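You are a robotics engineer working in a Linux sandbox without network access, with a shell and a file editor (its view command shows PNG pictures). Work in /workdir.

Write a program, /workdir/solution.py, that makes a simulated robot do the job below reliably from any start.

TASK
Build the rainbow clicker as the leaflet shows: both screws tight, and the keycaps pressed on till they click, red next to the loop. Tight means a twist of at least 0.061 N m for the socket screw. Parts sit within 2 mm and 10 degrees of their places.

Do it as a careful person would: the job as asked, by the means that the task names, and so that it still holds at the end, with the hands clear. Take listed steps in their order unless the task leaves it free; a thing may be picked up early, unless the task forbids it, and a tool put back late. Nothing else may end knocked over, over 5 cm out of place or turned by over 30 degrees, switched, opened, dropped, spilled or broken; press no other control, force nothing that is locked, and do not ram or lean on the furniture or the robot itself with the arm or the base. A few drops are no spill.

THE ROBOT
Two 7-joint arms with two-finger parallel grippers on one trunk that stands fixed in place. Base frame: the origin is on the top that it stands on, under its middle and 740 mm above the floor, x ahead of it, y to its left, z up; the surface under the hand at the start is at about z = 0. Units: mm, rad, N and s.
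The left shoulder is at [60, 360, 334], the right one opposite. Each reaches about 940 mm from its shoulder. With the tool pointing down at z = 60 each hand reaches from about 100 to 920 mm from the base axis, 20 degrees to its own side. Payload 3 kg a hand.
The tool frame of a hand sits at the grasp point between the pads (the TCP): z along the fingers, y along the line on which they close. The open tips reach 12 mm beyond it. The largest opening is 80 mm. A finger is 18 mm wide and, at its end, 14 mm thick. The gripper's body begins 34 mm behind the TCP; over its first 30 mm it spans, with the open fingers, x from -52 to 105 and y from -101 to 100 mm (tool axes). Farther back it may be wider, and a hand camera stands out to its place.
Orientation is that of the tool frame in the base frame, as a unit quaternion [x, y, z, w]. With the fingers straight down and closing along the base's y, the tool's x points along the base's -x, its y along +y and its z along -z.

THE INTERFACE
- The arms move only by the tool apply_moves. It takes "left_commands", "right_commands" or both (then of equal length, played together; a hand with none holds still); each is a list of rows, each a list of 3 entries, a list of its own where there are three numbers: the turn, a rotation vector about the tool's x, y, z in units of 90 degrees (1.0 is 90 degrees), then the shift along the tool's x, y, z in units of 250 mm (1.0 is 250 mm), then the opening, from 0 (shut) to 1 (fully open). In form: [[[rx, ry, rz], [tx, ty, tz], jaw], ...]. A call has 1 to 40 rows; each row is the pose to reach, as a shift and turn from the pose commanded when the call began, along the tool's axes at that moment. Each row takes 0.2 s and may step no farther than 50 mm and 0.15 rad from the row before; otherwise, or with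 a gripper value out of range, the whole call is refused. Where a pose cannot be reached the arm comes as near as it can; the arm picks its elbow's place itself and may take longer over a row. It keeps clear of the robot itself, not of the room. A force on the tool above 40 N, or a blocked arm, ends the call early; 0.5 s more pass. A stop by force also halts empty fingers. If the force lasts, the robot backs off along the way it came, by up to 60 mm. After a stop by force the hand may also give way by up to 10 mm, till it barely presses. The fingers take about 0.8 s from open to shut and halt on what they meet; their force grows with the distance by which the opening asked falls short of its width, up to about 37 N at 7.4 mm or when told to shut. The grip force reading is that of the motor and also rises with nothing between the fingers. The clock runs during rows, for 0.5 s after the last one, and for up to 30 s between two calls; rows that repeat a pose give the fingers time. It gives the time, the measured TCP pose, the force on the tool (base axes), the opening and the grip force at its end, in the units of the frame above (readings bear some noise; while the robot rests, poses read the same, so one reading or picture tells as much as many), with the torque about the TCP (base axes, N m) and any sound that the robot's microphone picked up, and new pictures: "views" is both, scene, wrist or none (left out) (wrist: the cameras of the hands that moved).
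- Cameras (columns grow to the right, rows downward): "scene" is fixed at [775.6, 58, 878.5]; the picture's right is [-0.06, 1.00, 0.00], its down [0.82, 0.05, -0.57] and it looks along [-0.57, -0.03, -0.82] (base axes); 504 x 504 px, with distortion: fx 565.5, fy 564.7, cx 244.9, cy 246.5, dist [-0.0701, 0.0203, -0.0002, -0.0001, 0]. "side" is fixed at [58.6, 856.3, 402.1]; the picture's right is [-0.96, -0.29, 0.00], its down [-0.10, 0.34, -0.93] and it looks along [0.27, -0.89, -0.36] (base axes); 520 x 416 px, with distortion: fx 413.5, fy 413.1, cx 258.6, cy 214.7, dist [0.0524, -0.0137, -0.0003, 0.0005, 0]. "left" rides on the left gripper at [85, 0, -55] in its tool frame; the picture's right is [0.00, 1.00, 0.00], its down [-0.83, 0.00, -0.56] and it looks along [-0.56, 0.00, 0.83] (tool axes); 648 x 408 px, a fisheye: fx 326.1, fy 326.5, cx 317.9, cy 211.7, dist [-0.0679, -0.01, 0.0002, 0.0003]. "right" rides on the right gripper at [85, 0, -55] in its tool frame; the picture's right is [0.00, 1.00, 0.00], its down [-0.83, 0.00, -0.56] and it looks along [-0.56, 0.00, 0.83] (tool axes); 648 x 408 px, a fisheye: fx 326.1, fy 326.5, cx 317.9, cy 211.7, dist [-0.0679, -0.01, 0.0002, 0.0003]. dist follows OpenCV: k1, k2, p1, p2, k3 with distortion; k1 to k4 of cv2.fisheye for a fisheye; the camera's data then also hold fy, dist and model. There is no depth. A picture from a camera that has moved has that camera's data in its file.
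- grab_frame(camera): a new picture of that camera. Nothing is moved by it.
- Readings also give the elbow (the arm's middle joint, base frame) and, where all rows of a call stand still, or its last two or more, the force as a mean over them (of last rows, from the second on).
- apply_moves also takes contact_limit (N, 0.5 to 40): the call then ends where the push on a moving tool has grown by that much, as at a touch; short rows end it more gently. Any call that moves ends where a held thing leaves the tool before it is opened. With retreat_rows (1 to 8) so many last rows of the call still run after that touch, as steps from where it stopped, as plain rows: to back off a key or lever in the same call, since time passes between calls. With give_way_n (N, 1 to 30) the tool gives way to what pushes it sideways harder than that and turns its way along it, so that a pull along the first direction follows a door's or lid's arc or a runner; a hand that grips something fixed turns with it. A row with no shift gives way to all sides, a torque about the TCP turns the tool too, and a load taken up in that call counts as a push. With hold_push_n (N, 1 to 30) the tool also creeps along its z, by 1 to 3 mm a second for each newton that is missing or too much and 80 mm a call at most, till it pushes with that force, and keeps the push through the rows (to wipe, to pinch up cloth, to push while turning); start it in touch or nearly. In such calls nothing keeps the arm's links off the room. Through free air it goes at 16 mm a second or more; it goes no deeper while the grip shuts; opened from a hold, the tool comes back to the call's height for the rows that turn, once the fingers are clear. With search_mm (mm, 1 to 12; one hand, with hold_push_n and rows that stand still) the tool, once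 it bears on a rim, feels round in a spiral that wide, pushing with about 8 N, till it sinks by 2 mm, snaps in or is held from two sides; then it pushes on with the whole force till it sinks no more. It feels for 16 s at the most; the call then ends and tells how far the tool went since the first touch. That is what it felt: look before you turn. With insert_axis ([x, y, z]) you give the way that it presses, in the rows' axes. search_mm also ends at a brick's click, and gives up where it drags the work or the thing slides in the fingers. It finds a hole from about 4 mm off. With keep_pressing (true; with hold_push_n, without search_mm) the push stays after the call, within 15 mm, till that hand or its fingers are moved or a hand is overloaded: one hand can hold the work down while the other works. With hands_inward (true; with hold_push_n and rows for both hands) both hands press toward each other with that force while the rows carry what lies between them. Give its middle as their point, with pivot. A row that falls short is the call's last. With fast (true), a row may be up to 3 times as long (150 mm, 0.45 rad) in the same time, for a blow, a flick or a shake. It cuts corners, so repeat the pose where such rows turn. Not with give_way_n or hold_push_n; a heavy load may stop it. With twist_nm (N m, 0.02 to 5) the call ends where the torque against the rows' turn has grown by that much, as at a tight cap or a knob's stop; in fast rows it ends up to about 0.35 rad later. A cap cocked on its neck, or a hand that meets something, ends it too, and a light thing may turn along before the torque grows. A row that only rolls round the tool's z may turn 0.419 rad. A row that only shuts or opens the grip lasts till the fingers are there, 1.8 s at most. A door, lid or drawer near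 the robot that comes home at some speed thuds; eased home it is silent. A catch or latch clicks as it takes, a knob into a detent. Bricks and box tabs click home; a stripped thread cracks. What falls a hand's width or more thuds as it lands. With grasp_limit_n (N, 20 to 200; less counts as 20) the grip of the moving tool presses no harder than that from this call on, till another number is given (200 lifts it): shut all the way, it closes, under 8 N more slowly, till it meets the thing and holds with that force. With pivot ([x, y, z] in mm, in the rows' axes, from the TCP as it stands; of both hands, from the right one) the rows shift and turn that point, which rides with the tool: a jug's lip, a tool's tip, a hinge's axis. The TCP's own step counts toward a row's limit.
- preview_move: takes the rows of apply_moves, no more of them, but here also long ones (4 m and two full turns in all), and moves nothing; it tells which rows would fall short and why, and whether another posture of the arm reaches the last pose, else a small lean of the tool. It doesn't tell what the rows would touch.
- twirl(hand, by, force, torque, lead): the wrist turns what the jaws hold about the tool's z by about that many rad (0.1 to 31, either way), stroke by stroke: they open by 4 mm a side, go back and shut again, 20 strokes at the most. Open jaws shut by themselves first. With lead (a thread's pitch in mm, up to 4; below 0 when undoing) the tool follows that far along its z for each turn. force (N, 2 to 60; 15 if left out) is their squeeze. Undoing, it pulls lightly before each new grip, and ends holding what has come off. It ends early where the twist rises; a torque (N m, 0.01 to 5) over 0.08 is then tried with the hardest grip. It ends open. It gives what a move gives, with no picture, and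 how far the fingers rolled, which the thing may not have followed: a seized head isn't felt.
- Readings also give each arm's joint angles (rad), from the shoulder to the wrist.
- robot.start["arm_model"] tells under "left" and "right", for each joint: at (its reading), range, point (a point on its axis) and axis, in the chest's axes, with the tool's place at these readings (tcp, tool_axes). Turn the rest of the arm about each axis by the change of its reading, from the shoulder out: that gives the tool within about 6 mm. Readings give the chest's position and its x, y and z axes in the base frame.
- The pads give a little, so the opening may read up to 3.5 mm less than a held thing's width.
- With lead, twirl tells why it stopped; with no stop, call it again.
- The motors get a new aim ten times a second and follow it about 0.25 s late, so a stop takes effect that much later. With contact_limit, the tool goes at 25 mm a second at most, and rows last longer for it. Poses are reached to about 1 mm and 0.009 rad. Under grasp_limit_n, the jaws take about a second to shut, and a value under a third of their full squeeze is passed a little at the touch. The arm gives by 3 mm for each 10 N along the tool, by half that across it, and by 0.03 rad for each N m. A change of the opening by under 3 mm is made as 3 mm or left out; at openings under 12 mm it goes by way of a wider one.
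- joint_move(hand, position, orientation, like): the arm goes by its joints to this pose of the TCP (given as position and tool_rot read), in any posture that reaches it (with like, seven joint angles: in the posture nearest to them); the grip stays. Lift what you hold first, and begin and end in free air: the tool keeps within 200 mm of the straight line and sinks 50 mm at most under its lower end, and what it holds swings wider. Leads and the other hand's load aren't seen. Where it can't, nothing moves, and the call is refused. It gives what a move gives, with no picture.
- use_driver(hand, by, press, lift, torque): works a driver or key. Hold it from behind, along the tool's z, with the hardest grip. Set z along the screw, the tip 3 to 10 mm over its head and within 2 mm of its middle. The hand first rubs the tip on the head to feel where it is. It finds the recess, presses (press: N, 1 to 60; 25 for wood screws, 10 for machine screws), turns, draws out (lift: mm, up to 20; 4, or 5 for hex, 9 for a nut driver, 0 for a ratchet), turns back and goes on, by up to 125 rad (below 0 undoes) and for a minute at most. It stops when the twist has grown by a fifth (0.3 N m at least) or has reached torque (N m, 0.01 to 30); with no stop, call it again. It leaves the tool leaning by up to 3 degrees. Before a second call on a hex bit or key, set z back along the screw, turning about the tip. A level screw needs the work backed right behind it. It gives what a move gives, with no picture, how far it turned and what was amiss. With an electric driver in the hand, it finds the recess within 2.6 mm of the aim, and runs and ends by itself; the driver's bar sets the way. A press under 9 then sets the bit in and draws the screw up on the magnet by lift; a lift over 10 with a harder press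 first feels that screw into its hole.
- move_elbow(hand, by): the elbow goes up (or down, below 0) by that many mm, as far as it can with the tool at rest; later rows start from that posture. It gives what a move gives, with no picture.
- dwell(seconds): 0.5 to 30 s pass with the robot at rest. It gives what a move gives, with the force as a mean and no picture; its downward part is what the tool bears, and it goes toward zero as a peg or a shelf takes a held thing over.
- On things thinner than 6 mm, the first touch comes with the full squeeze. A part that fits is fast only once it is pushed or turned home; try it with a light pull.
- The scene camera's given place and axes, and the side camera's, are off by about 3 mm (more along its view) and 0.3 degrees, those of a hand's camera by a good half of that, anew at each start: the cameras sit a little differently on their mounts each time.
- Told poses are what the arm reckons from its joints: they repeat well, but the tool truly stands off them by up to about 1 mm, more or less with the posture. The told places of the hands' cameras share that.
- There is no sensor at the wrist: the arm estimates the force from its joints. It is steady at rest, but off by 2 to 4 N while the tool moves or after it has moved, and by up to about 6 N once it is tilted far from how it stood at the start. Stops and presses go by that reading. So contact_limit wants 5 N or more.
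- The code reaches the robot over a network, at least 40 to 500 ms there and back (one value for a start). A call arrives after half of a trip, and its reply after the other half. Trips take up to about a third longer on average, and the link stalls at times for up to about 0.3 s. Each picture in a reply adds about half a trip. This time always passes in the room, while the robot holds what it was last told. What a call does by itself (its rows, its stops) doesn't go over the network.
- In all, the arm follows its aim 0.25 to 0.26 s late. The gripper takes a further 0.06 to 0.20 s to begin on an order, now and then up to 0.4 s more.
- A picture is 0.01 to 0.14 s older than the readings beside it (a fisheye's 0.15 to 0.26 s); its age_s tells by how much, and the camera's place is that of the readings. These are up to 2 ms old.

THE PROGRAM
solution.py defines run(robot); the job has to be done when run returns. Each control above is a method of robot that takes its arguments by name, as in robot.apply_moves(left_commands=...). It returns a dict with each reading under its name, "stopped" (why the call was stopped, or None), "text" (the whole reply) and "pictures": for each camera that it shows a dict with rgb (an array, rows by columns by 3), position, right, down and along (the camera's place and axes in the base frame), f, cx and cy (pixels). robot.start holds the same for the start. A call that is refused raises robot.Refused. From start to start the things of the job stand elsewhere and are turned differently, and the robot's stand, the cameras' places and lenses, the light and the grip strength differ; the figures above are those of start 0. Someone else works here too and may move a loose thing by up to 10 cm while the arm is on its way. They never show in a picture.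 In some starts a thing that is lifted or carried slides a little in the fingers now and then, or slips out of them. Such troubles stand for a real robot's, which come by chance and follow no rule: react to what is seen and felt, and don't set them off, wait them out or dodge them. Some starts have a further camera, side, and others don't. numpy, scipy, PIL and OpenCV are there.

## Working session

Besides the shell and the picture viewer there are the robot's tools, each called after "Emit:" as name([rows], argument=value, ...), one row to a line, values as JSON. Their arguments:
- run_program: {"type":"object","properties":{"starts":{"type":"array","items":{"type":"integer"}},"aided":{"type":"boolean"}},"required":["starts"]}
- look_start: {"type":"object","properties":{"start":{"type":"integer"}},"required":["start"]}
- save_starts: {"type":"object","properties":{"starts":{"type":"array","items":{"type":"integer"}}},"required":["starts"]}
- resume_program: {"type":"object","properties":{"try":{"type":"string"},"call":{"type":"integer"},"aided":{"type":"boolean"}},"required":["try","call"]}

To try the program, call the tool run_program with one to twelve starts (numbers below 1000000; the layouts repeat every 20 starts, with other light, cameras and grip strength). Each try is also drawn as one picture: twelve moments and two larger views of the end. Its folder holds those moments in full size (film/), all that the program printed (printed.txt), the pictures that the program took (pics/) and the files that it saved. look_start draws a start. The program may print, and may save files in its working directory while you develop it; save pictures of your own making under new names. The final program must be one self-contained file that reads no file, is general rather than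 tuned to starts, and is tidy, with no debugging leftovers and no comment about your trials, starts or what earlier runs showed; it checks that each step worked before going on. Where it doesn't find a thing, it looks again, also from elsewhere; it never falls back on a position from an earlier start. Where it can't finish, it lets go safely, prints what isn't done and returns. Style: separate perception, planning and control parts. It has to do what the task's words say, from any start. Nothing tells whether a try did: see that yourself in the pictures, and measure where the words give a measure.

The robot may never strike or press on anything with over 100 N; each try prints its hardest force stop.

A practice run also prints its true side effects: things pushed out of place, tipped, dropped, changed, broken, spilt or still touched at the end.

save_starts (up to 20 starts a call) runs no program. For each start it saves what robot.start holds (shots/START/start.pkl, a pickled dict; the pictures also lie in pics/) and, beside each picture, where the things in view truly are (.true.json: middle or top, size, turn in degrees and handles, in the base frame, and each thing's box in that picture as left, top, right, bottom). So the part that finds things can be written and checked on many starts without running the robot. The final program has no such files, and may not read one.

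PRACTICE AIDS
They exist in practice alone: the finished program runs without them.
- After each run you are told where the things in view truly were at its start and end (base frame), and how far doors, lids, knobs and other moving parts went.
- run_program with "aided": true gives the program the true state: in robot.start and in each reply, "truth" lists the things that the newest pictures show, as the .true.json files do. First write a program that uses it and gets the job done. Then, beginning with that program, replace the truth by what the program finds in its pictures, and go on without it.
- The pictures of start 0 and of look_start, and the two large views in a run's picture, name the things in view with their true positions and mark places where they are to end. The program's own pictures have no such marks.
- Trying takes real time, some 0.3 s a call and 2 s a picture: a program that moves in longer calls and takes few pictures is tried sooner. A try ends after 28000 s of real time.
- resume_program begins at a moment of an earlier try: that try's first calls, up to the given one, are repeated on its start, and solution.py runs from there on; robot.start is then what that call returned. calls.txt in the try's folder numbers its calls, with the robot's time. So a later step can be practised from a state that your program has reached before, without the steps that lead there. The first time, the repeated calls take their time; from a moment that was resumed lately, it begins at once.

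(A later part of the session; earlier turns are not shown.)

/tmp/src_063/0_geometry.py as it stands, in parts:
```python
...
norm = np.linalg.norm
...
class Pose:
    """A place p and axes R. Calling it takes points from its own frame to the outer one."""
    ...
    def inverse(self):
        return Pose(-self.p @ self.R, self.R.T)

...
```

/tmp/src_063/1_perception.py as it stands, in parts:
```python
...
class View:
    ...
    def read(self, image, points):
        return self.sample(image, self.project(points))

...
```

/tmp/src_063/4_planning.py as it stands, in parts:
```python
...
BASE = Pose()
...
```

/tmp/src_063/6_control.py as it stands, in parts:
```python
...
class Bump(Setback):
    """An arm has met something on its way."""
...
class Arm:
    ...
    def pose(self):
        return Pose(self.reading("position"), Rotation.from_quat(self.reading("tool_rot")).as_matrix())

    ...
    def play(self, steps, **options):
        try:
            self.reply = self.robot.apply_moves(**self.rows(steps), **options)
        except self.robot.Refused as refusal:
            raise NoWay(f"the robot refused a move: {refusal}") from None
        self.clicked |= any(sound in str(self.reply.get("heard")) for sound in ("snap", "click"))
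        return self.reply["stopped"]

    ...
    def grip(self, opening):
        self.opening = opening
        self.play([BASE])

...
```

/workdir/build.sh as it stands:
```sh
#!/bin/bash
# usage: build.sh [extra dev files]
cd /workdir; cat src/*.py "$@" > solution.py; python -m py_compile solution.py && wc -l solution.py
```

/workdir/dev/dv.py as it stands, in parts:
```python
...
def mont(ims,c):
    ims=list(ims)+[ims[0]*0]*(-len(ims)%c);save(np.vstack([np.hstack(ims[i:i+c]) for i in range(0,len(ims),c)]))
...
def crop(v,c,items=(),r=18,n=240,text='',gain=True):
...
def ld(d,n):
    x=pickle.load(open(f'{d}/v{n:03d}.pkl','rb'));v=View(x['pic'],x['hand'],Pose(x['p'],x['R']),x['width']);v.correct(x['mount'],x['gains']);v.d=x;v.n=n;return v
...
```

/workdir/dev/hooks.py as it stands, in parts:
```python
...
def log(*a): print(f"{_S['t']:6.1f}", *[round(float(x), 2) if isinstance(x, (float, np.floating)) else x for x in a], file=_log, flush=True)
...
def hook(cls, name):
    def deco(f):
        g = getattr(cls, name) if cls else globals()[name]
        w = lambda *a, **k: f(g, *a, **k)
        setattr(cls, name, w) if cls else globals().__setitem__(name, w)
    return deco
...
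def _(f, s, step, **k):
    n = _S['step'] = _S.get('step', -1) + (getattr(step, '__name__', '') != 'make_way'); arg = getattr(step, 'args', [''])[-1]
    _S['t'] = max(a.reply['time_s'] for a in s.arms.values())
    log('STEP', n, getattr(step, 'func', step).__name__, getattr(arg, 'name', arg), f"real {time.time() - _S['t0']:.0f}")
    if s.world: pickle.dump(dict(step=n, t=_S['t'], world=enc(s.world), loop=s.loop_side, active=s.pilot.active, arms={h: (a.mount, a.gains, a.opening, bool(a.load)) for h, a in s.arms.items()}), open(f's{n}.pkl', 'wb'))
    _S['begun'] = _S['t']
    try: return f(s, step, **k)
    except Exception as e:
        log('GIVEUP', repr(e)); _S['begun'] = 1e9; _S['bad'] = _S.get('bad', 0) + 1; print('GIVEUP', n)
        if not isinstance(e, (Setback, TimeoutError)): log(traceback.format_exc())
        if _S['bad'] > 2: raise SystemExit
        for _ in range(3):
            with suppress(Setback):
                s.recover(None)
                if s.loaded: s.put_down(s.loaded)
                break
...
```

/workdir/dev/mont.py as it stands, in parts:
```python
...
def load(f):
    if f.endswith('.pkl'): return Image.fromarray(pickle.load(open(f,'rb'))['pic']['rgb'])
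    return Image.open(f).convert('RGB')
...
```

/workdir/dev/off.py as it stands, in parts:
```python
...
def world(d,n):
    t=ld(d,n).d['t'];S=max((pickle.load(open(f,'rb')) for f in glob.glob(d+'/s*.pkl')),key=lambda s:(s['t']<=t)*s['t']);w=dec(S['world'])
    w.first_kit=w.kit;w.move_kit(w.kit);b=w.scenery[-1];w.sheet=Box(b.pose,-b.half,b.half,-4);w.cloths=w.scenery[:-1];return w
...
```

View /workdir/pics/a.png

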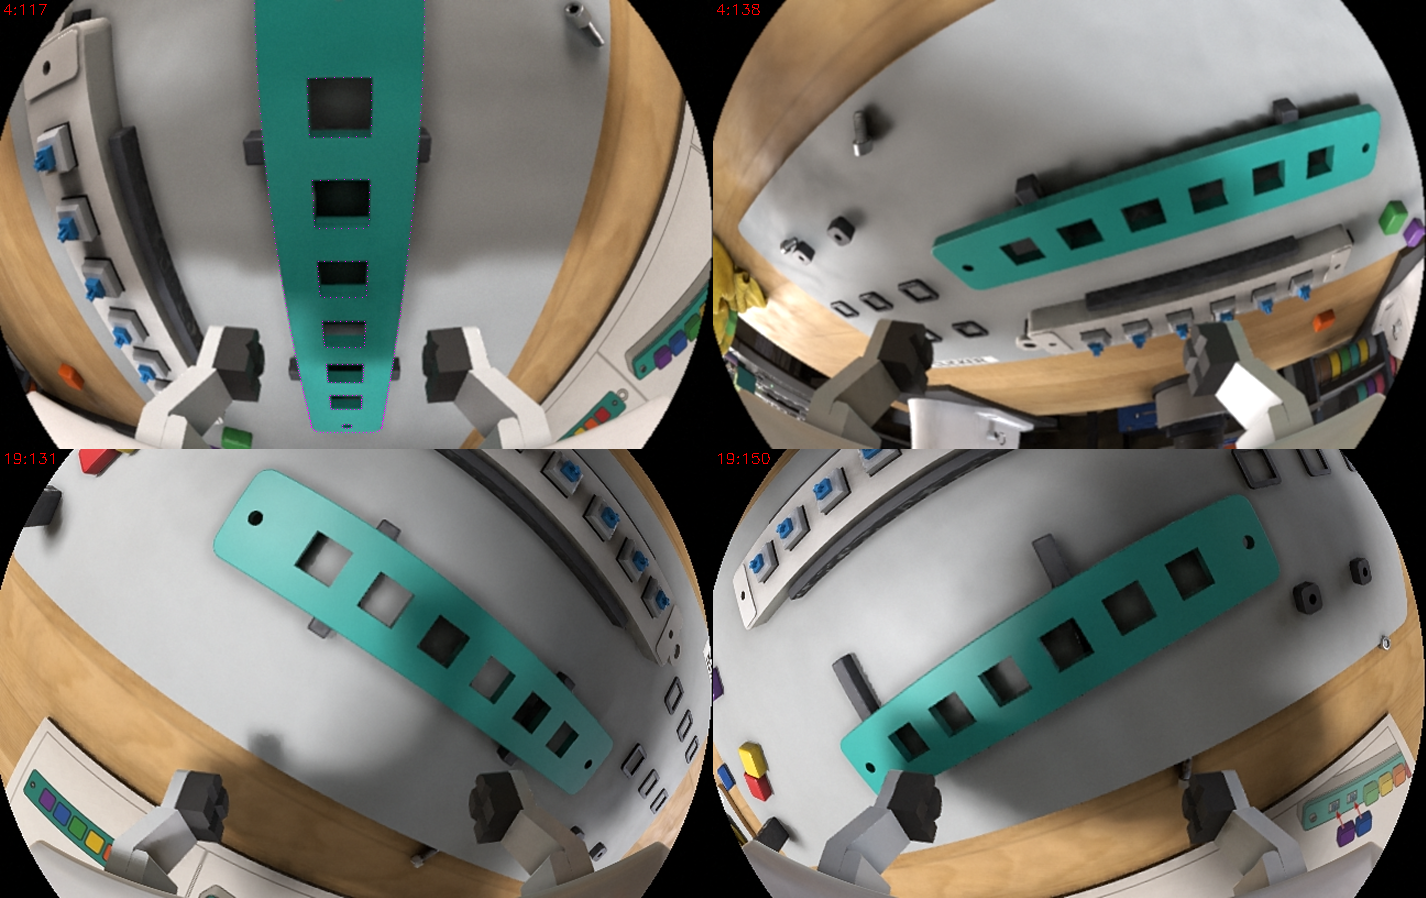

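```bash
cd /workdir && cp -r src /tmp/src_064 && for f in runs/05[0-9]_*/log.txt; do awk '/  take /{t=$3" "$4" "$5" "$6} /STOP.*left the tool/{print t}' $f; done | sed -E 's/(red|orange|yellow|green|blue|purple)/cap/; s/ (left|right|to|down|keycap)$//' | sort | uniq -c | sort -rn; ls -d runs/05[0-9]_* | wc -l
cat > dev/drops.py <<'E'
# practice only: lets each part fall once on its way, to exercise the recovery
_R = {}
@hook(Handler, 'pick')
def _(f, s, part, option, arm):
    _S['fuse'] = None; f(s, part, option, arm)
    rng = _R.setdefault('rng', np.random.default_rng(int(abs(s.world.kit.p[0]) * 1000)))
    if _S['step'] not in _R and 0 < _S['step'] < 19 and rng.random() < (0.85 if sys._getframe(2).f_code.co_name == 'seize' else 0.25):
        _S['fuse'] = rng.random() * 1.6; _S['flat'] = rng.random()
def _drop(s, rest):
    log('DROP', s.load.kind.name, _S['job'].world.kit.inverse(s.pose.p).round()); _R[_S['step']] = 1; _S['fuse'] = None
    s.opening = s.width + 8; o = s.pose.inverse; s.play([o @ p for p in rest[:1]] or [BASE]); s.grip(0.0)
    raise Bump('forced drop')
@hook(Arm, 'run')
def _(f, s, poses, **k):
    if s.load and _S.get('fuse') is not None and poses:
        c = _S['job'].pilot.latest[0]; arriving = norm(poses[-1].p - c.p) < 3 and norm(s.pose.p - c.p) > 20
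        if arriving and _S['fuse'] < 1.3:
            n = min(len(poses), int(_S['fuse'] * len(poses)))
            if n: f(s, poses[:n], **k)
            _drop(s, poses[n:])
        if 'contact_limit' in k:
            n = int(_S['flat'] * len(poses))
            if n: f(s, poses[:n], **k)
            _drop(s, [])
    return f(s, poses, **k)
@hook(Handler, 'let_go')
def _(f, s, *a, **k):
    _S['fuse'] = None; return f(s, *a, **k)
E
sed -i "s/if _S\['bad'\] > 2: raise SystemExit/if _S['bad'] > 3: raise SystemExit/" dev/hooks.py; ./build.sh dev/hooks.py dev/drops.py; python -c "import solution"; cat dev/sm.py
```

```text
      3 take the switch
      2 take the screw
      2 take the cap
      1 take the top plate
      1 reach the holder
      1 get at the switch
83
3200 solution.py
# summary of runs: sm.py 023
import sys,glob,re
for d in sorted(glob.glob(f'/workdir/runs/{sys.argv[1]}*'),key=lambda d:int(d.split('start')[1])):
    out=[];
    for l in open(d+'/log.txt'):
        w=l.split()
        if len(w)>2 and w[1]=='STEP': out.append(f'|{w[2]}'+(f'@{float(w[0]):.0f}' if w[2] in('1','7','10','13','19') else ''))
        elif 'SETBACK' in l and 'way to take' not in l:
            m=l.split('SETBACK')[1].strip();m=re.sub(r'the \w+ arm was stopped: stopped in row \d+ \(\w+ hand\): ','',m);m=re.sub(r'\(the readings.*?\)|; the commanded.*one|the force on the tool passed its limit|the ','',m);(out.append(f'[{m}]') if not any(o.startswith('['+m.rsplit(' v',1)[0]) for o in out[max([i for i,o in enumerate(out) if o[0]=='|']+[0]):]) else out.append('+'))
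        elif 'take get at' in l: out.append('g')
        elif 'GIVEUP' in l: out.append('GIVEUP')
        elif 'Error' in l: out.append(l.strip()[:100])
    print(d.split('_')[1],''.join(out))
```

Emit:
run_program(starts=[1,5,8,10,12,14,16,17], aided=true)

```text
start 1: the program ran to its end; ended at 3896 s after 2235 calls; force stops 0; side effects: none; picture: runs/065_start1/film.png
truly, at the start (base frame, mm): key switch middle [174.0, 74.0, 4.0], turned -131.0 degrees; key switch middle [125.0, 240.0, 4.0], turned -46.0 degrees; key switch middle [285.0, 281.0, 1.0], turned -85.0 degrees; key switch middle [405.0, -86.0, 12.0], turned -108.0 degrees; key switch middle [312.0, 118.0, 12.0], turned -81.0 degrees; key switch middle [240.0, 215.0, 12.0], turned 101.0 degrees; top plate middle [338.0, -17.0, 15.0], turned -93.0 degrees; keycap middle [302.0, -215.0, 9.0], turned -83.0 degrees; keycap middle [155.0, -286.0, 1.0], turned 3.0 degrees; keycap middle [305.0, -170.0, 9.0], turned -90.0 degrees; keycap middle [76.0, -53.0, 1.0], turned -117.0 degrees; keycap middle [300.0, -260.0, 9.0], turned -76.0 degrees; keycap middle [257.0, -236.0, 9.0], turned 173.0 degrees; socket screw middle [402.0, 126.0, 6.0], turned -102.0 degrees; socket screw middle [380.0, 95.0, 6.0], turned -68.0 degrees; clicker leaflet middle [581.0, 72.0, 127.0], turned -98.0 degrees
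truly, at the end (base frame, mm): key switch middle [246.0, -51.0, 23.0], turned 87.0 degrees; key switch middle [245.0, -77.0, 23.0], turned 87.0 degrees; key switch middle [248.0, -25.0, 23.0], turned 177.0 degrees; key switch middle [252.0, 53.0, 23.0], turned 177.0 degrees; key switch middle [251.0, 27.0, 23.0], turned -3.0 degrees; key switch middle [249.0, 1.0, 23.0], turned -3.0 degrees; top plate middle [249.0, -12.0, 23.0], turned -93.0 degrees; keycap middle [252.0, 53.0, 36.0], turned 87.0 degrees; keycap middle [251.0, 27.0, 36.0], turned 86.0 degrees; keycap middle [249.0, 1.0, 36.0], turned -93.0 degrees; keycap middle [248.0, -25.0, 36.0], turned -93.0 degrees; keycap middle [246.0, -51.0, 36.0], turned -3.0 degrees; keycap middle [245.0, -77.0, 36.0], turned 176.0 degrees; socket screw middle [243.0, -106.0, 27.0], turned -12.0 degrees; socket screw middle [253.0, 82.0, 27.0], turned -13.0 degrees; folded yellow t-shirt middle [431.0, -464.0, 34.0], turned -92.0 degrees
GIVEUP 10
GIVEUP 11
GIVEUP 12
The clicker is built.

start 5: the program ran to its end; ended at 4622 s after 2844 calls; force stops 1, the hardest at 40 N; side effects: none; picture: runs/065_start5/film.png
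truly, at the start (base frame, mm): key switch middle [278.0, 343.0, 5.0], turned 19.0 degrees; key switch middle [302.0, 405.0, 7.0], turned 63.0 degrees; key switch middle [101.0, 191.0, 7.0], turned -158.0 degrees; key switch middle [498.0, 228.0, 4.0], turned 136.0 degrees; key switch middle [417.0, 96.0, 15.0], turned 159.0 degrees; key switch middle [175.0, 202.0, 7.0], turned -62.0 degrees; top plate middle [362.0, 41.0, 18.0], turned -97.0 degrees; keycap middle [314.0, -155.0, 12.0], turned -87.0 degrees; keycap middle [226.0, -238.0, 4.0], turned -97.0 degrees; keycap middle [319.0, -110.0, 12.0], turned -94.0 degrees; keycap middle [283.0, -94.0, 12.0], turned 165.0 degrees; keycap middle [298.0, -242.0, 4.0], turned 131.0 degrees; keycap middle [174.0, -195.0, 9.0], turned -119.0 degrees; socket screw middle [401.0, 227.0, 9.0], turned -27.0 degrees; socket screw middle [418.0, 168.0, 9.0], turned -129.0 degrees; clicker leaflet middle [582.0, -71.0, 130.0], turned -94.0 degrees
truly, at the end (base frame, mm): key switch middle [274.0, 69.0, 26.0], turned 174.0 degrees; key switch middle [265.0, -8.0, 26.0], turned -97.0 degrees; key switch middle [271.0, 44.0, 26.0], turned 174.0 degrees; key switch middle [268.0, 18.0, 26.0], turned 173.0 degrees; key switch middle [280.0, 121.0, 26.0], turned 84.0 degrees; key switch middle [276.0, 96.0, 24.0], turned -105.0 degrees; top plate middle [362.0, 46.0, 18.0], turned -96.0 degrees; keycap middle [314.0, -150.0, 12.0], turned -87.0 degrees; keycap middle [226.0, -238.0, 4.0], turned -97.0 degrees; keycap middle [319.0, -106.0, 12.0], turned -94.0 degrees; keycap middle [283.0, -89.0, 12.0], turned 165.0 degrees; keycap middle [298.0, -242.0, 4.0], turned 131.0 degrees; keycap middle [169.0, -191.0, 8.0], turned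 -104.0 degrees; socket screw middle [401.0, 231.0, 9.0], turned -27.0 degrees; socket screw middle [283.0, 150.0, 30.0], turned -21.0 degrees; folded yellow t-shirt middle [427.0, -411.0, 37.0], turned -95.0 degrees
GIVEUP 2
GIVEUP 7
GIVEUP 8
GIVEUP 9
CRASH SystemExit()

start 8: the program ran to its end; ended at 4931 s after 2610 calls; force stops 5, the hardest at 86 N; side effects: none; picture: runs/065_start8/film.png
truly, at the start (base frame, mm): key switch middle [233.0, 154.0, 15.0], turned -14.0 degrees; key switch middle [234.0, 373.0, 7.0], turned 122.0 degrees; key switch middle [254.0, 261.0, 15.0], turned 86.0 degrees; key switch middle [442.0, -34.0, 15.0], turned -94.0 degrees; key switch middle [423.0, 106.0, 15.0], turned 152.0 degrees; key switch middle [271.0, 213.0, 15.0], turned 87.0 degrees; top plate middle [360.0, 49.0, 18.0], turned -93.0 degrees; keycap middle [325.0, -129.0, 12.0], turned 141.0 degrees; keycap middle [189.0, -209.0, 9.0], turned -94.0 degrees; keycap middle [341.0, -91.0, 12.0], turned 87.0 degrees; keycap middle [253.0, -79.0, 12.0], turned -23.0 degrees; keycap middle [342.0, -208.0, 12.0], turned -36.0 degrees; keycap middle [194.0, -125.0, 10.0], turned 168.0 degrees; socket screw middle [530.0, 253.0, 1.0], turned 73.0 degrees; socket screw middle [483.0, 228.0, 1.0], turned -120.0 degrees; hex screwdriver middle [392.0, -189.0, 58.0], turned -93.0 degrees
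truly, at the end (base frame, mm): key switch middle [267.0, -7.0, 26.0], turned -94.0 degrees; key switch middle [270.0, 45.0, 26.0], turned -3.0 degrees; key switch middle [275.0, 122.0, 26.0], turned -93.0 degrees; key switch middle [263.0, 19.0, 26.0], turned -92.0 degrees; key switch middle [273.0, 96.0, 26.0], turned 177.0 degrees; key switch middle [271.0, 71.0, 26.0], turned 87.0 degrees; top plate middle [363.0, 51.0, 18.0], turned -94.0 degrees; keycap middle [325.0, -124.0, 12.0], turned 141.0 degrees; keycap middle [186.0, -207.0, 8.0], turned -91.0 degrees; keycap middle [342.0, -86.0, 12.0], turned 87.0 degrees; keycap middle [253.0, -74.0, 12.0], turned -23.0 degrees; keycap middle [342.0, -204.0, 12.0], turned -37.0 degrees; keycap middle [190.0, -122.0, 8.0], turned 177.0 degrees; socket screw middle [276.0, 152.0, 30.0], turned -52.0 degrees; socket screw middle [265.0, -36.0, 30.0], turned 165.0 degrees; folded yellow t-shirt middle [452.0, -399.0, 37.0], turned -92.0 degrees
GIVEUP 5
GIVEUP 7
GIVEUP 8
GIVEUP 9
CRASH SystemExit()

start 10: the program ran to its end; ended at 4462 s after 2453 calls; force stops 0; side effects: none; picture: runs/065_start10/film.png
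truly, at the start (base frame, mm): key switch middle [166.0, 164.0, 4.0], turned 50.0 degrees; key switch middle [169.0, 309.0, 1.0], turned -73.0 degrees; key switch middle [196.0, 362.0, 1.0], turned -121.0 degrees; key switch middle [438.0, 31.0, 1.0], turned 154.0 degrees; key switch middle [433.0, 114.0, 1.0], turned 127.0 degrees; key switch middle [149.0, 259.0, -3.0], turned -135.0 degrees; top plate middle [336.0, 38.0, 11.0], turned -86.0 degrees; keycap middle [324.0, -164.0, 6.0], turned -76.0 degrees; keycap middle [248.0, -230.0, 6.0], turned -76.0 degrees; keycap middle [321.0, -119.0, 6.0], turned -83.0 degrees; keycap middle [222.0, -152.0, 6.0], turned -74.0 degrees; keycap middle [336.0, -238.0, 4.0], turned -160.0 degrees; keycap middle [132.0, -121.0, -2.0], turned -162.0 degrees; socket screw middle [327.0, 257.0, 2.0], turned 167.0 degrees; socket screw middle [423.0, 177.0, -2.0], turned 10.0 degrees; hex screwdriver middle [397.0, -194.0, 52.0], turned -86.0 degrees
truly, at the end (base frame, mm): key switch middle [245.0, 96.0, 20.0], turned 4.0 degrees; key switch middle [254.0, -33.0, 20.0], turned -86.0 degrees; key switch middle [248.0, 44.0, 20.0], turned 4.0 degrees; key switch middle [246.0, 70.0, 20.0], turned -86.0 degrees; key switch middle [250.0, 18.0, 20.0], turned -86.0 degrees; key switch middle [252.0, -8.0, 20.0], turned 4.0 degrees; top plate middle [249.0, 31.0, 19.0], turned -86.0 degrees; keycap middle [245.0, 96.0, 32.0], turned -86.0 degrees; keycap middle [246.0, 70.0, 32.0], turned 4.0 degrees; keycap middle [248.0, 44.0, 32.0], turned 94.0 degrees; keycap middle [250.0, 18.0, 32.0], turned 94.0 degrees; keycap middle [252.0, -8.0, 32.0], turned 94.0 degrees; keycap middle [254.0, -33.0, 32.0], turned -176.0 degrees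; socket screw middle [256.0, -62.0, 19.0], turned 49.0 degrees; yellow t-shirt middle [405.0, 480.0, 24.0], its own corners (two of the hem, then the upper outer ends) [[416.0, 416.0, -8.0], [408.0, 463.0, -8.0], [502.0, 521.0, -8.0], [336.0, 422.0, -8.0]], the middle of its top edge [412.0, 560.0, -7.0], 19% lying open; folded yellow t-shirt middle [482.0, -395.0, 30.0], turned -85.0 degrees
The clicker is built.

start 12: the program ran to its end; ended at 4070 s after 2511 calls; force stops 1, the hardest at 40 N; side effects: tee is still touched; picture: runs/065_start12/film.png
truly, at the start (base frame, mm): key switch middle [240.0, 358.0, 16.0], turned -2.0 degrees; key switch middle [182.0, 366.0, 16.0], turned -105.0 degrees; key switch middle [150.0, 413.0, 16.0], turned 152.0 degrees; key switch middle [405.0, 286.0, 8.0], turned 9.0 degrees; key switch middle [318.0, 16.0, 16.0], turned 34.0 degrees; key switch middle [254.0, 458.0, 8.0], turned -143.0 degrees; top plate middle [300.0, 151.0, 18.0], turned -88.0 degrees; keycap middle [282.0, -50.0, 13.0], turned -78.0 degrees; keycap middle [212.0, -110.0, 13.0], turned 163.0 degrees; keycap middle [280.0, -5.0, 13.0], turned -85.0 degrees; keycap middle [157.0, -30.0, 13.0], turned -6.0 degrees; keycap middle [292.0, -104.0, 13.0], turned -22.0 degrees; keycap middle [141.0, -113.0, 5.0], turned 33.0 degrees; socket screw middle [405.0, 337.0, 2.0], turned 148.0 degrees; socket screw middle [353.0, 243.0, 10.0], turned -41.0 degrees; hex screwdriver middle [353.0, -83.0, 59.0], turned -88.0 degrees
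truly, at the end (base frame, mm): key switch middle [250.0, 135.0, 25.0], turned -2.0 degrees; key switch middle [251.0, 161.0, 27.0], turned -3.0 degrees; key switch middle [248.0, 83.0, 27.0], turned 178.0 degrees; key switch middle [252.0, 187.0, 27.0], turned -2.0 degrees; key switch middle [253.0, 213.0, 27.0], turned -2.0 degrees; key switch middle [248.0, 109.0, 27.0], turned -92.0 degrees; top plate middle [294.0, 144.0, 9.0], turned -92.0 degrees; keycap middle [307.0, -55.0, 13.0], turned -82.0 degrees; keycap middle [233.0, -110.0, 13.0], turned 159.0 degrees; keycap middle [309.0, -10.0, 13.0], turned -89.0 degrees; keycap middle [185.0, -26.0, 13.0], turned -10.0 degrees; keycap middle [313.0, -109.0, 13.0], turned -26.0 degrees; keycap middle [141.0, -113.0, 5.0], turned 33.0 degrees; socket screw middle [254.0, 242.0, 31.0], turned 162.0 degrees; socket screw middle [328.0, 149.0, 10.0], turned -147.0 degrees; yellow t-shirt middle [386.0, 591.0, 30.0], its own corners (two of the hem, then the upper outer ends) [[394.0, 526.0, 0.0], [388.0, 574.0, 0.0], [484.0, 628.0, -1.0], [314.0, 534.0, 0.0]], the middle of its top edge [396.0, 670.0, 0.0], 19% lying open
GIVEUP 4
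GIVEUP 7
GIVEUP 8
GIVEUP 9
CRASH SystemExit()

start 14: the program ran to its end; ended at 4498 s after 3075 calls; force stops 0; side effects: none; picture: runs/065_start14/film.png
truly, at the start (base frame, mm): key switch middle [123.0, 144.0, 1.0], turned -127.0 degrees; key switch middle [181.0, 210.0, 9.0], turned 112.0 degrees; key switch middle [173.0, 260.0, 9.0], turned -117.0 degrees; key switch middle [382.0, 139.0, 9.0], turned 177.0 degrees; key switch middle [428.0, 191.0, 1.0], turned 170.0 degrees; key switch middle [160.0, 159.0, 1.0], turned -3.0 degrees; top plate middle [329.0, 32.0, 11.0], turned -87.0 degrees; keycap middle [314.0, -169.0, 6.0], turned -77.0 degrees; keycap middle [258.0, -245.0, 5.0], turned -32.0 degrees; keycap middle [312.0, -124.0, 6.0], turned -84.0 degrees; keycap middle [175.0, -124.0, 2.0], turned -161.0 degrees; keycap middle [316.0, -214.0, 6.0], turned -70.0 degrees; keycap middle [259.0, -172.0, 6.0], turned -98.0 degrees; socket screw middle [329.0, 206.0, 3.0], turned -61.0 degrees; socket screw middle [433.0, 130.0, -5.0], turned -178.0 degrees; clicker leaflet middle [576.0, -25.0, 124.0], turned -87.0 degrees
truly, at the end (base frame, mm): key switch middle [240.0, 17.0, 20.0], turned 92.0 degrees; key switch middle [241.0, -9.0, 20.0], turned -88.0 degrees; key switch middle [242.0, -35.0, 20.0], turned 92.0 degrees; key switch middle [236.0, 95.0, 20.0], turned 2.0 degrees; key switch middle [239.0, 43.0, 20.0], turned 2.0 degrees; key switch middle [238.0, 69.0, 18.0], turned 92.0 degrees; top plate middle [328.0, 32.0, 11.0], turned -87.0 degrees; keycap middle [319.0, -185.0, 6.0], turned -65.0 degrees; keycap middle [258.0, -247.0, 3.0], turned -30.0 degrees; keycap middle [325.0, -141.0, 6.0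], turned -14.0 degrees; keycap middle [174.0, -124.0, -2.0], turned -166.0 degrees; keycap middle [316.0, -212.0, 6.0], turned -70.0 degrees; keycap middle [259.0, -170.0, 6.0], turned -98.0 degrees; socket screw middle [235.0, 124.0, 24.0], turned -91.0 degrees; socket screw middle [235.0, 124.0, 38.0], turned -156.0 degrees; yellow t-shirt middle [401.0, 479.0, 20.0], its own corners (two of the hem, then the upper outer ends) [[416.0, 408.0, -7.0], [409.0, 457.0, -8.0], [504.0, 512.0, -8.0], [332.0, 418.0, -8.0]], the middle of its top edge [417.0, 561.0, -6.0], 20% lying open
GIVEUP 2
GIVEUP 7
GIVEUP 8
GIVEUP 9
CRASH SystemExit()

start 16: the program ran to its end; ended at 1836 s after 1231 calls; force stops 0; side effects: none; picture: runs/065_start16/film.png
truly, at the start (base frame, mm): key switch middle [224.0, 315.0, 13.0], turned -134.0 degrees; key switch middle [308.0, 365.0, 5.0], turned 163.0 degrees; key switch middle [169.0, 320.0, 2.0], turned -23.0 degrees; key switch middle [424.0, 27.0, 13.0], turned -125.0 degrees; key switch middle [485.0, 145.0, 5.0], turned -25.0 degrees; key switch middle [296.0, 194.0, 13.0], turned 135.0 degrees; top plate middle [346.0, 48.0, 15.0], turned -89.0 degrees; keycap middle [323.0, -153.0, 10.0], turned -79.0 degrees; keycap middle [230.0, -209.0, 10.0], turned 171.0 degrees; keycap middle [322.0, -108.0, 10.0], turned -86.0 degrees; keycap middle [203.0, -138.0, 10.0], turned -165.0 degrees; keycap middle [334.0, -193.0, 10.0], turned -153.0 degrees; keycap middle [268.0, -153.0, 10.0], turned -100.0 degrees; socket screw middle [381.0, 271.0, 7.0], turned -59.0 degrees; socket screw middle [357.0, 226.0, 7.0], turned -106.0 degrees; hex screwdriver middle [393.0, -187.0, 56.0], turned -89.0 degrees
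truly, at the end (base frame, mm): key switch middle [256.0, 86.0, 24.0], turned -180.0 degrees; key switch middle [257.0, 34.0, 24.0], turned -180.0 degrees; key switch middle [257.0, 60.0, 24.0], turned 90.0 degrees; key switch middle [257.0, 8.0, 24.0], turned -180.0 degrees; key switch middle [257.0, -18.0, 24.0], turned 90.0 degrees; key switch middle [256.0, 112.0, 24.0], turned -180.0 degrees; top plate middle [257.0, 48.0, 24.0], turned -90.0 degrees; keycap middle [256.0, 112.0, 36.0], turned -89.0 degrees; keycap middle [256.0, 86.0, 36.0], turned 180.0 degrees; keycap middle [257.0, 60.0, 36.0], turned -180.0 degrees; keycap middle [257.0, 34.0, 36.0], turned -90.0 degrees; keycap middle [257.0, 8.0, 36.0], turned -180.0 degrees; keycap middle [257.0, -18.0, 36.0], turned -180.0 degrees; socket screw middle [257.0, -47.0, 23.0], turned 176.0 degrees; socket screw middle [256.0, 141.0, 23.0], turned -122.0 degrees; yellow t-shirt middle [440.0, 486.0, 29.0], its own corners (two of the hem, then the upper outer ends) [[447.0, 420.0, -3.0], [442.0, 469.0, -3.0], [539.0, 521.0, -4.0], [367.0, 431.0, -4.0]], the middle of its top edge [452.0, 564.0, -3.0], 19% lying open
The clicker is built.

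start 17: the program ran to its end; ended at 4414 s after 2756 calls; force stops 0; side effects: none; picture: runs/065_start17/film.png
truly, at the start (base frame, mm): key switch middle [170.0, 222.0, 7.0], turned 9.0 degrees; key switch middle [184.0, 317.0, 7.0], turned -25.0 degrees; key switch middle [284.0, 243.0, 15.0], turned -101.0 degrees; key switch middle [438.0, 154.0, 7.0], turned 37.0 degrees; key switch middle [419.0, 277.0, 15.0], turned 32.0 degrees; key switch middle [289.0, 354.0, 7.0], turned 92.0 degrees; top plate middle [341.0, 43.0, 18.0], turned -87.0 degrees; keycap middle [325.0, -158.0, 12.0], turned -77.0 degrees; keycap middle [139.0, -85.0, 4.0], turned 86.0 degrees; keycap middle [323.0, -113.0, 12.0], turned -84.0 degrees; keycap middle [155.0, -136.0, 4.0], turned -109.0 degrees; keycap middle [327.0, -203.0, 12.0], turned -70.0 degrees; keycap middle [270.0, -160.0, 12.0], turned -98.0 degrees; socket screw middle [413.0, 240.0, 9.0], turned -176.0 degrees; socket screw middle [346.0, 170.0, 9.0], turned -46.0 degrees; hex screwdriver middle [396.0, -189.0, 58.0], turned -87.0 degrees
truly, at the end (base frame, mm): key switch middle [249.0, 78.0, 26.0], turned 3.0 degrees; key switch middle [247.0, 27.0, 26.0], turned -88.0 degrees; key switch middle [346.0, 31.0, 25.0], turned 84.0 degrees; key switch middle [250.0, 52.0, 26.0], turned 93.0 degrees; key switch middle [248.0, 104.0, 26.0], turned -87.0 degrees; key switch middle [253.0, 1.0, 26.0], turned -177.0 degrees; top plate middle [342.0, 44.0, 18.0], turned -87.0 degrees; keycap middle [325.0, -157.0, 12.0], turned -77.0 degrees; keycap middle [139.0, -85.0, 4.0], turned 86.0 degrees; keycap middle [323.0, -112.0, 12.0], turned -84.0 degrees; keycap middle [155.0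, -136.0, 4.0], turned -109.0 degrees; keycap middle [327.0, -202.0, 12.0], turned -70.0 degrees; keycap middle [270.0, -159.0, 12.0], turned -98.0 degrees; socket screw middle [247.0, 133.0, 44.0], turned 12.0 degrees; socket screw middle [247.0, 133.0, 30.0], turned 31.0 degrees; clicker board middle [311.0, 43.0, 19.0], turned -87.0 degrees
GIVEUP 4
GIVEUP 6
GIVEUP 7
GIVEUP 8
CRASH SystemExit()
```

```bash
cd /workdir; cat > dev/dr.py <<'E'
# drops and their outcome: dr.py 065
import sys,glob
for d in sorted(glob.glob(f'/workdir/runs/{sys.argv[1]}*'),key=lambda d:int(d.split('start')[1])):
    out=[];cur=None
    for l in open(d+'/log.txt'):
        w=l.split()
        if len(w)>2 and w[1]=='STEP':
            if cur and cur[2]: out.append(f'{cur[0]}{cur[2]}{float(w[0])-cur[1]:.0f}s')
            cur=[w[2],float(w[0]),'']
        elif len(w)>1 and w[1]=='DROP': cur[2]+='['+','.join(str(int(float(x))) for x in l.split('[')[1].split(']')[0].split())+']'
        elif len(w)>1 and w[1]=='GIVEUP': cur[2]+=f'GIVEUP@{cur[1]:.0f}:'
    print(d.split('_')[1],' '.join(out))
E
python dev/dr.py 065
```

```text
start1 1[-21,54,54]88s 2[-39,0,59]188s 3[-13,0,39]156s 4[-328,0,36]373s 5[-244,-134,36]190s 6[64,-1,37]306s 7[0,60,57]175s 10[155,140,302]GIVEUP@1802:235s 11GIVEUP@2037:57s 12GIVEUP@2094:63s 13[117,105,255]500s 14[-39,0,65]123s 15[-13,0,101]642s 16[-111,50,53]212s 17[194,62,87]119s 18[65,0,67]58s
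start5 1[-65,0,54]50s 2[-39,1,58]GIVEUP@156:912s 3[-13,1,58]193s 4[12,0,59]66s 5[-26,-96,24]194s 6[65,0,49]305s 7[-1,90,41]GIVEUP@1826:991s 8[-34,59,128]GIVEUP@2817:904s
start8 1[-76,-2,59]216s 2[-61,149,44]106s 3[128,132,154]113s 4[0,-3,59]178s 5[42,15,95]GIVEUP@744:924s 6[27,113,60]451s 7[-3,1,124]GIVEUP@2118:905s 8[14,24,153]GIVEUP@3023:1004s
start10 1[-64,0,40]260s 2[-16,149,48]136s 4[10,18,56]203s 5[38,1,59]394s 6[-46,103,100]498s 7[0,0,56]109s 8[-92,9,77]173s 9[92,8,53]312s 10[187,116,158]593s 13[-66,2,65]220s 14[-40,0,51]85s 15[140,58,67]77s 16[12,0,66]428s 17[139,118,430]249s 18[123,-94,40]235s
start12 1[-22,37,55]134s 2[-40,0,41]225s 3[-14,1,58]133s 4[11,1,60]GIVEUP@928:922s 5[134,117,47]88s 7[0,31,51]GIVEUP@2000:261s 8[13,97,42]GIVEUP@2261:902s
start14 2[-39,-1,60]GIVEUP@157:786s 3[-8,38,55]182s 4[13,0,59]226s 5[40,-2,61]106s 6[18,121,48]287s 7[-1,44,57]GIVEUP@1744:946s 8[-171,92,54]GIVEUP@2690:905s
start16 2[-27,33,56]116s 4[13,0,126]47s 5[-79,151,48]123s 6[71,61,97]211s 7[0,89,57]73s 8[-86,6,52]94s 9[120,137,34]90s 13[-67,2,66]40s 14[-40,2,66]63s 15[-14,0,65]36s 17[180,81,43]80s 18[64,0,67]52s
start17 1[-125,66,53]182s 2[-67,7,60]135s 3[40,82,50]206s 4[13,1,59]GIVEUP@627:925s 5[38,1,58]65s 6GIVEUP@1617:902s 7[0,1,38]GIVEUP@2519:992s
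```

```bash
cd /workdir && for x in 5:156 8:744 12:928 14:157 17:627; do s=${x%:*}; t=${x#*:}; echo "== $s"; awk -v t=$t '$1>=t && $1<t+900' runs/065_start$s/log.txt | sed -n '/DROP/,$p' | grep -E "DROP|SETBACK|fit sw|take get|take take|take lay|grip" | sed -E 's/ \[[^]]*\] cpu/ cpu/; s/ +/ /g' | cut -c1-125 | head -11; done; echo; awk '$1>=1802' runs/065_start1/log.txt | sed -n '/DROP/,$p' | grep -E "DROP|SETBACK|fit sc|take get|take take|take lay|grip" | sed -E 's/ \[[^]]*\] cpu/ cpu/; s/ +/ /g' | cut -c1-135 | head -8; grep " kit \[" runs/065_start1/log.txt | cut -c1-60
```

```text
== 5
 200.8 DROP switch [-39. 1. 58.]
 203.1 grip 0.0 [0.9 1.1 0.3] 31.7
 203.1 SETBACK forced drop v25
 204.0 grip 0.0 [0.7 1. 0.5] 31.0
 253.1 fit switch [32, 33] [281.06 334.31 6.91] y-71.9 t100.0 s0.70 True TRUE [-0.2 -0. -0.3] y19.0 t100
 253.1 SETBACK found no way to take the switch v33
 265.2 SETBACK found no way to take the switch v36
 287.1 take get at the switch left c158 [276.93 346.96 13.61] y-71.9 t136.0 cpu4.7
 296.3 grip 14.7 [ 2.3 -2. -0.3] 40.2
 319.4 take lay the switch down left c47 [201.53 165. 17.24] y-0.0 t151.0 cpu7.3
 327.3 grip 0.0 [ 2.6 -1.4 1.2] 31.4
== 8
 788.6 DROP switch [42. 15. 95.]
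 791.9 grip 0.0 [ 1.3 -2.1 -0.4] 18.6
 791.9 SETBACK forced drop v63
 793.0 grip 0.0 [ 1.5 -2.1 -0.4] 18.6
 826.5 fit switch [68, 69] [274.74 15.27 30.47] y15.7 t100.0 s0.28 True TRUE [-1.9 1.2 -2.9] y-73.0 t93
 833.5 fit switch [68, 69, 70] [274.34 13.83 30.47] y5.5 t100.0 s0.26 True TRUE [-1.2 1.1 -2.9] y-73.0 t93
 844.3 fit switch [68, 69, 70, 71] [274.58 13.77 30.47] y1.4 t100.0 s0.26 True TRUE [-1.4 0.4 -2.9] y-73.0 t93
 859.9 fit switch [72, 73] [233.47 66.5 14.47] y-119.2 t100.0 s0.62 True TRUE [0.1 0.5 0.1] y60.0 t100
 859.9 SETBACK found no way to take the switch v73
 872.1 fit switch [74, 75] [233.46 66.53 14.47] y-120.5 t100.0 s0.53 True TRUE [-0.1 0.6 0.1] y60.0 t100
 872.1 SETBACK found no way to take the switch v75
== 12
1074.2 DROP switch [11. 1. 60.]
1076.6 grip 0.0 [-0.2 0. 0.9] 30.8
1076.6 SETBACK forced drop v112
1077.3 grip 0.0 [-0.2 -0.2 1. ] 30.5
1129.1 fit switch [119, 120] [254.69 457.85 -1.15] y34.4 t0.0 s0.61 True TRUE [-0.7 0.1 -0.1] y-143.0 t0
1141.7 take take the switch left c32 [254.69 457.85 18.25] y-145.6 t180.0 cpu1.1
1150.0 grip 12.8 [-2.7 -1.2 -0.8] 40.3
1173.3 SETBACK the left arm was stopped: stopped in row 5 (left hand): the force on the tool changed by as much as was asked;
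1174.1 grip 12.8 [-1.8 0.4 2.3] 40.5
1231.0 SETBACK the left arm was stopped: stopped in row 5 (left hand): the force on the tool changed by as much as was asked;
1231.7 grip 12.8 [-2.9 -1.9 0.5] 40.0
== 14
 202.0 DROP switch [-39. -1. 60.]
 204.5 grip 0.0 [-0.4 1.2 3. ] 22.9
 204.5 SETBACK forced drop v26
 205.3 grip 0.0 [-0.5 1. 2.9] 23.0
 254.7 fit switch [33, 34] [426.87 190.43 -8.43] y-8.8 t0.0 s0.67 True TRUE [1.1 0.6 0.1] y170.0 t0
 259.1 take take the switch left c17 [426.87 190.43 10.97] y171.2 t180.0 cpu0.1
 267.2 grip 13.0 [-0.2 -0.4 0.6] 28.6
 279.7 SETBACK the left arm was stopped: stopped in row 5 (left hand): the force on the tool changed by as much as was asked;
 280.5 grip 13.0 [-0.3 0.2 0.6] 28.7
 317.5 SETBACK the left arm was stopped: stopped in row 6 (left hand): the force on the tool changed by as much as was asked;
 318.3 grip 13.0 [ 0.5 -1.3 5.4] 28.8
== 17
 689.8 DROP switch [13. 1. 59.]
 692.7 grip 0.0 [-2.5 0.3 1.4] 22.0
 692.7 SETBACK forced drop v69
 693.6 grip 0.0 [-2.6 0.3 1.4] 22.4
 721.8 fit switch [74, 75] [257.84 23.84 30.66] y-31.6 t100.0 s0.29 True TRUE [-1. -0.6 -3. ] y-128.0 t90
 731.2 fit switch [74, 75, 76] [254.52 26.94 17.27] y149.5 t59.3 s0.17 False TRUE [ 1.3 -3.1 4. ] y-128.0 t90
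 739.8 fit switch [74, 75, 76, 77] [254.98 25.79 20.39] y-175.3 t58.7 s0.14 False TRUE [ 0.8 -1.9 0.8] y-128.0 t90
 752.5 fit switch [78, 79] [334.99 29.92 21.59] y68.4 t67.9 s0.34 False TRUE [ 0.4 -0.4 -0.1] y81.0 t81
 761.8 fit switch [78, 79, 80] [334.59 29.91 22.49] y73.0 t73.0 s0.39 False TRUE [ 0.5 -0.3 -0.2] y81.0 t81
 772.6 fit switch [78, 79, 80, 81] [334.71 29.93 22.26] y70.8 t70.1 s0.31 False TRUE [ 0.5 -0.3 -0.4] y81.0 t81
 789.7 fit switch [82, 83] [335.47 30.04 21.52] y70.0 t68.1 s0.39 False TRUE [-0.1 -0.4 0. ] y81.0 t81

1842.1 DROP screwdriver [155. 140. 302.]
1844.8 grip 0.0 [-1.8 -0.4 2.5] 21.3
1844.8 SETBACK forced drop v164
1845.7 grip 0.0 [-1.9 -0.4 2.5] 21.6
1928.0 fit screwdriver [174, 175] [ 434.82 -157.64 -1.28] y157.6 t83.3 s0.44 False TRUE [ 0.4 -0.9 1.1] y-9.0 t90
1938.8 fit screwdriver [174, 175, 176] [ 435.2 -157.38 6.41] y170.4 t89.9 s0.66 False TRUE [ 0.2 -1.6 -0.5] y-9.0 t90
1947.9 fit screwdriver [174, 175, 176, 177] [ 435.5 -157.33 6.09] y171.3 t90.1 s0.57 False TRUE [ 0.4 -1.7 0. ] y-9.0 t90
1947.9 SETBACK found no way to take the screwdriver v177
 108.6 kit [247.67 -12.03   3.34] y-92.9 t0.0 top[338. -17.]
```

```bash
cd /workdir && sed -n '20,40p' dev/dv.py; cat > /tmp/a.py <<'E'
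exec(open('/workdir/dev/off.py').read())
ims=[]
for s,ns,x,y,z in [(5,[26,27,30,31],-39,0,20),(12,[113,114,117,118],13,0,20),(14,[27,28,31,32],-39,0,20),(8,[68,69,70,71],39,0,22),(17,[74,75,76,77],13,0,22),(17,[78,79,80,81],13,92,20)]:
    d=f'runs/065_start{s}'
    for n in ns:
        v=ld(d,n);k=Pose(*v.d['kit']);c=k([x,y,z]);ims.append(crop(v,c,r=22,n=200,text=f'{s}:{n}'))
    t=min([t for t in v.d['truth'] if t['name']=='key switch'],key=lambda t:norm(t['centre']-c));print(s,k.inverse(np.array(t['centre'])),t['yaw'],t['tilt'])
mont(ims,8)
E
python /tmp/a.py
```

```text
        for _,_,px,_ in sh.lines(v,p,sh.hulls(v,p)):
            for q in px: cv2.circle(im,tuple(np.int32(np.round((q-uv)*k+n/2))),1,(255,0,255),-1)
    cv2.putText(im,text,(2,12),0,.42,(255,255,0));return im
def ld(d,n):
    x=pickle.load(open(f'{d}/v{n:03d}.pkl','rb'));v=View(x['pic'],x['hand'],Pose(x['p'],x['R']),x['width']);v.correct(x['mount'],x['gains']);v.d=x;v.n=n;return v
def wld(d,n):
    x=ld(d,n).d;kit=Pose(*x['kit']);cal={}
    for f in sorted(glob.glob(d+'/v*.pkl'))[::-1]:
        y=pickle.load(open(f,'rb'));cal.setdefault(y['hand'],(y['mount'],y['gains']))
        if len(cal)==2:break
    V=[ld(d,k) for k in range(2*len(SURVEY))]
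    for v in V:v.correct(*cal[v.hand])
    return World(kit,find_leaflet(V,kit),find_cloths(V,kit)),V
MID={'switch':9.3,'screw':8.5}
5 [-38.95   0.07  17.88] -101.0 141
12 [14.87  0.44 19.16] -8.0 160
14 [-38.82  -0.19  18.43] 95.0 140
8 [39.78 -3.96 20.31] -73.0 93
17 [11.   -2.45 20.13] -128.0 90
17 [13.39 92.55 19.13] 81.0 81
```

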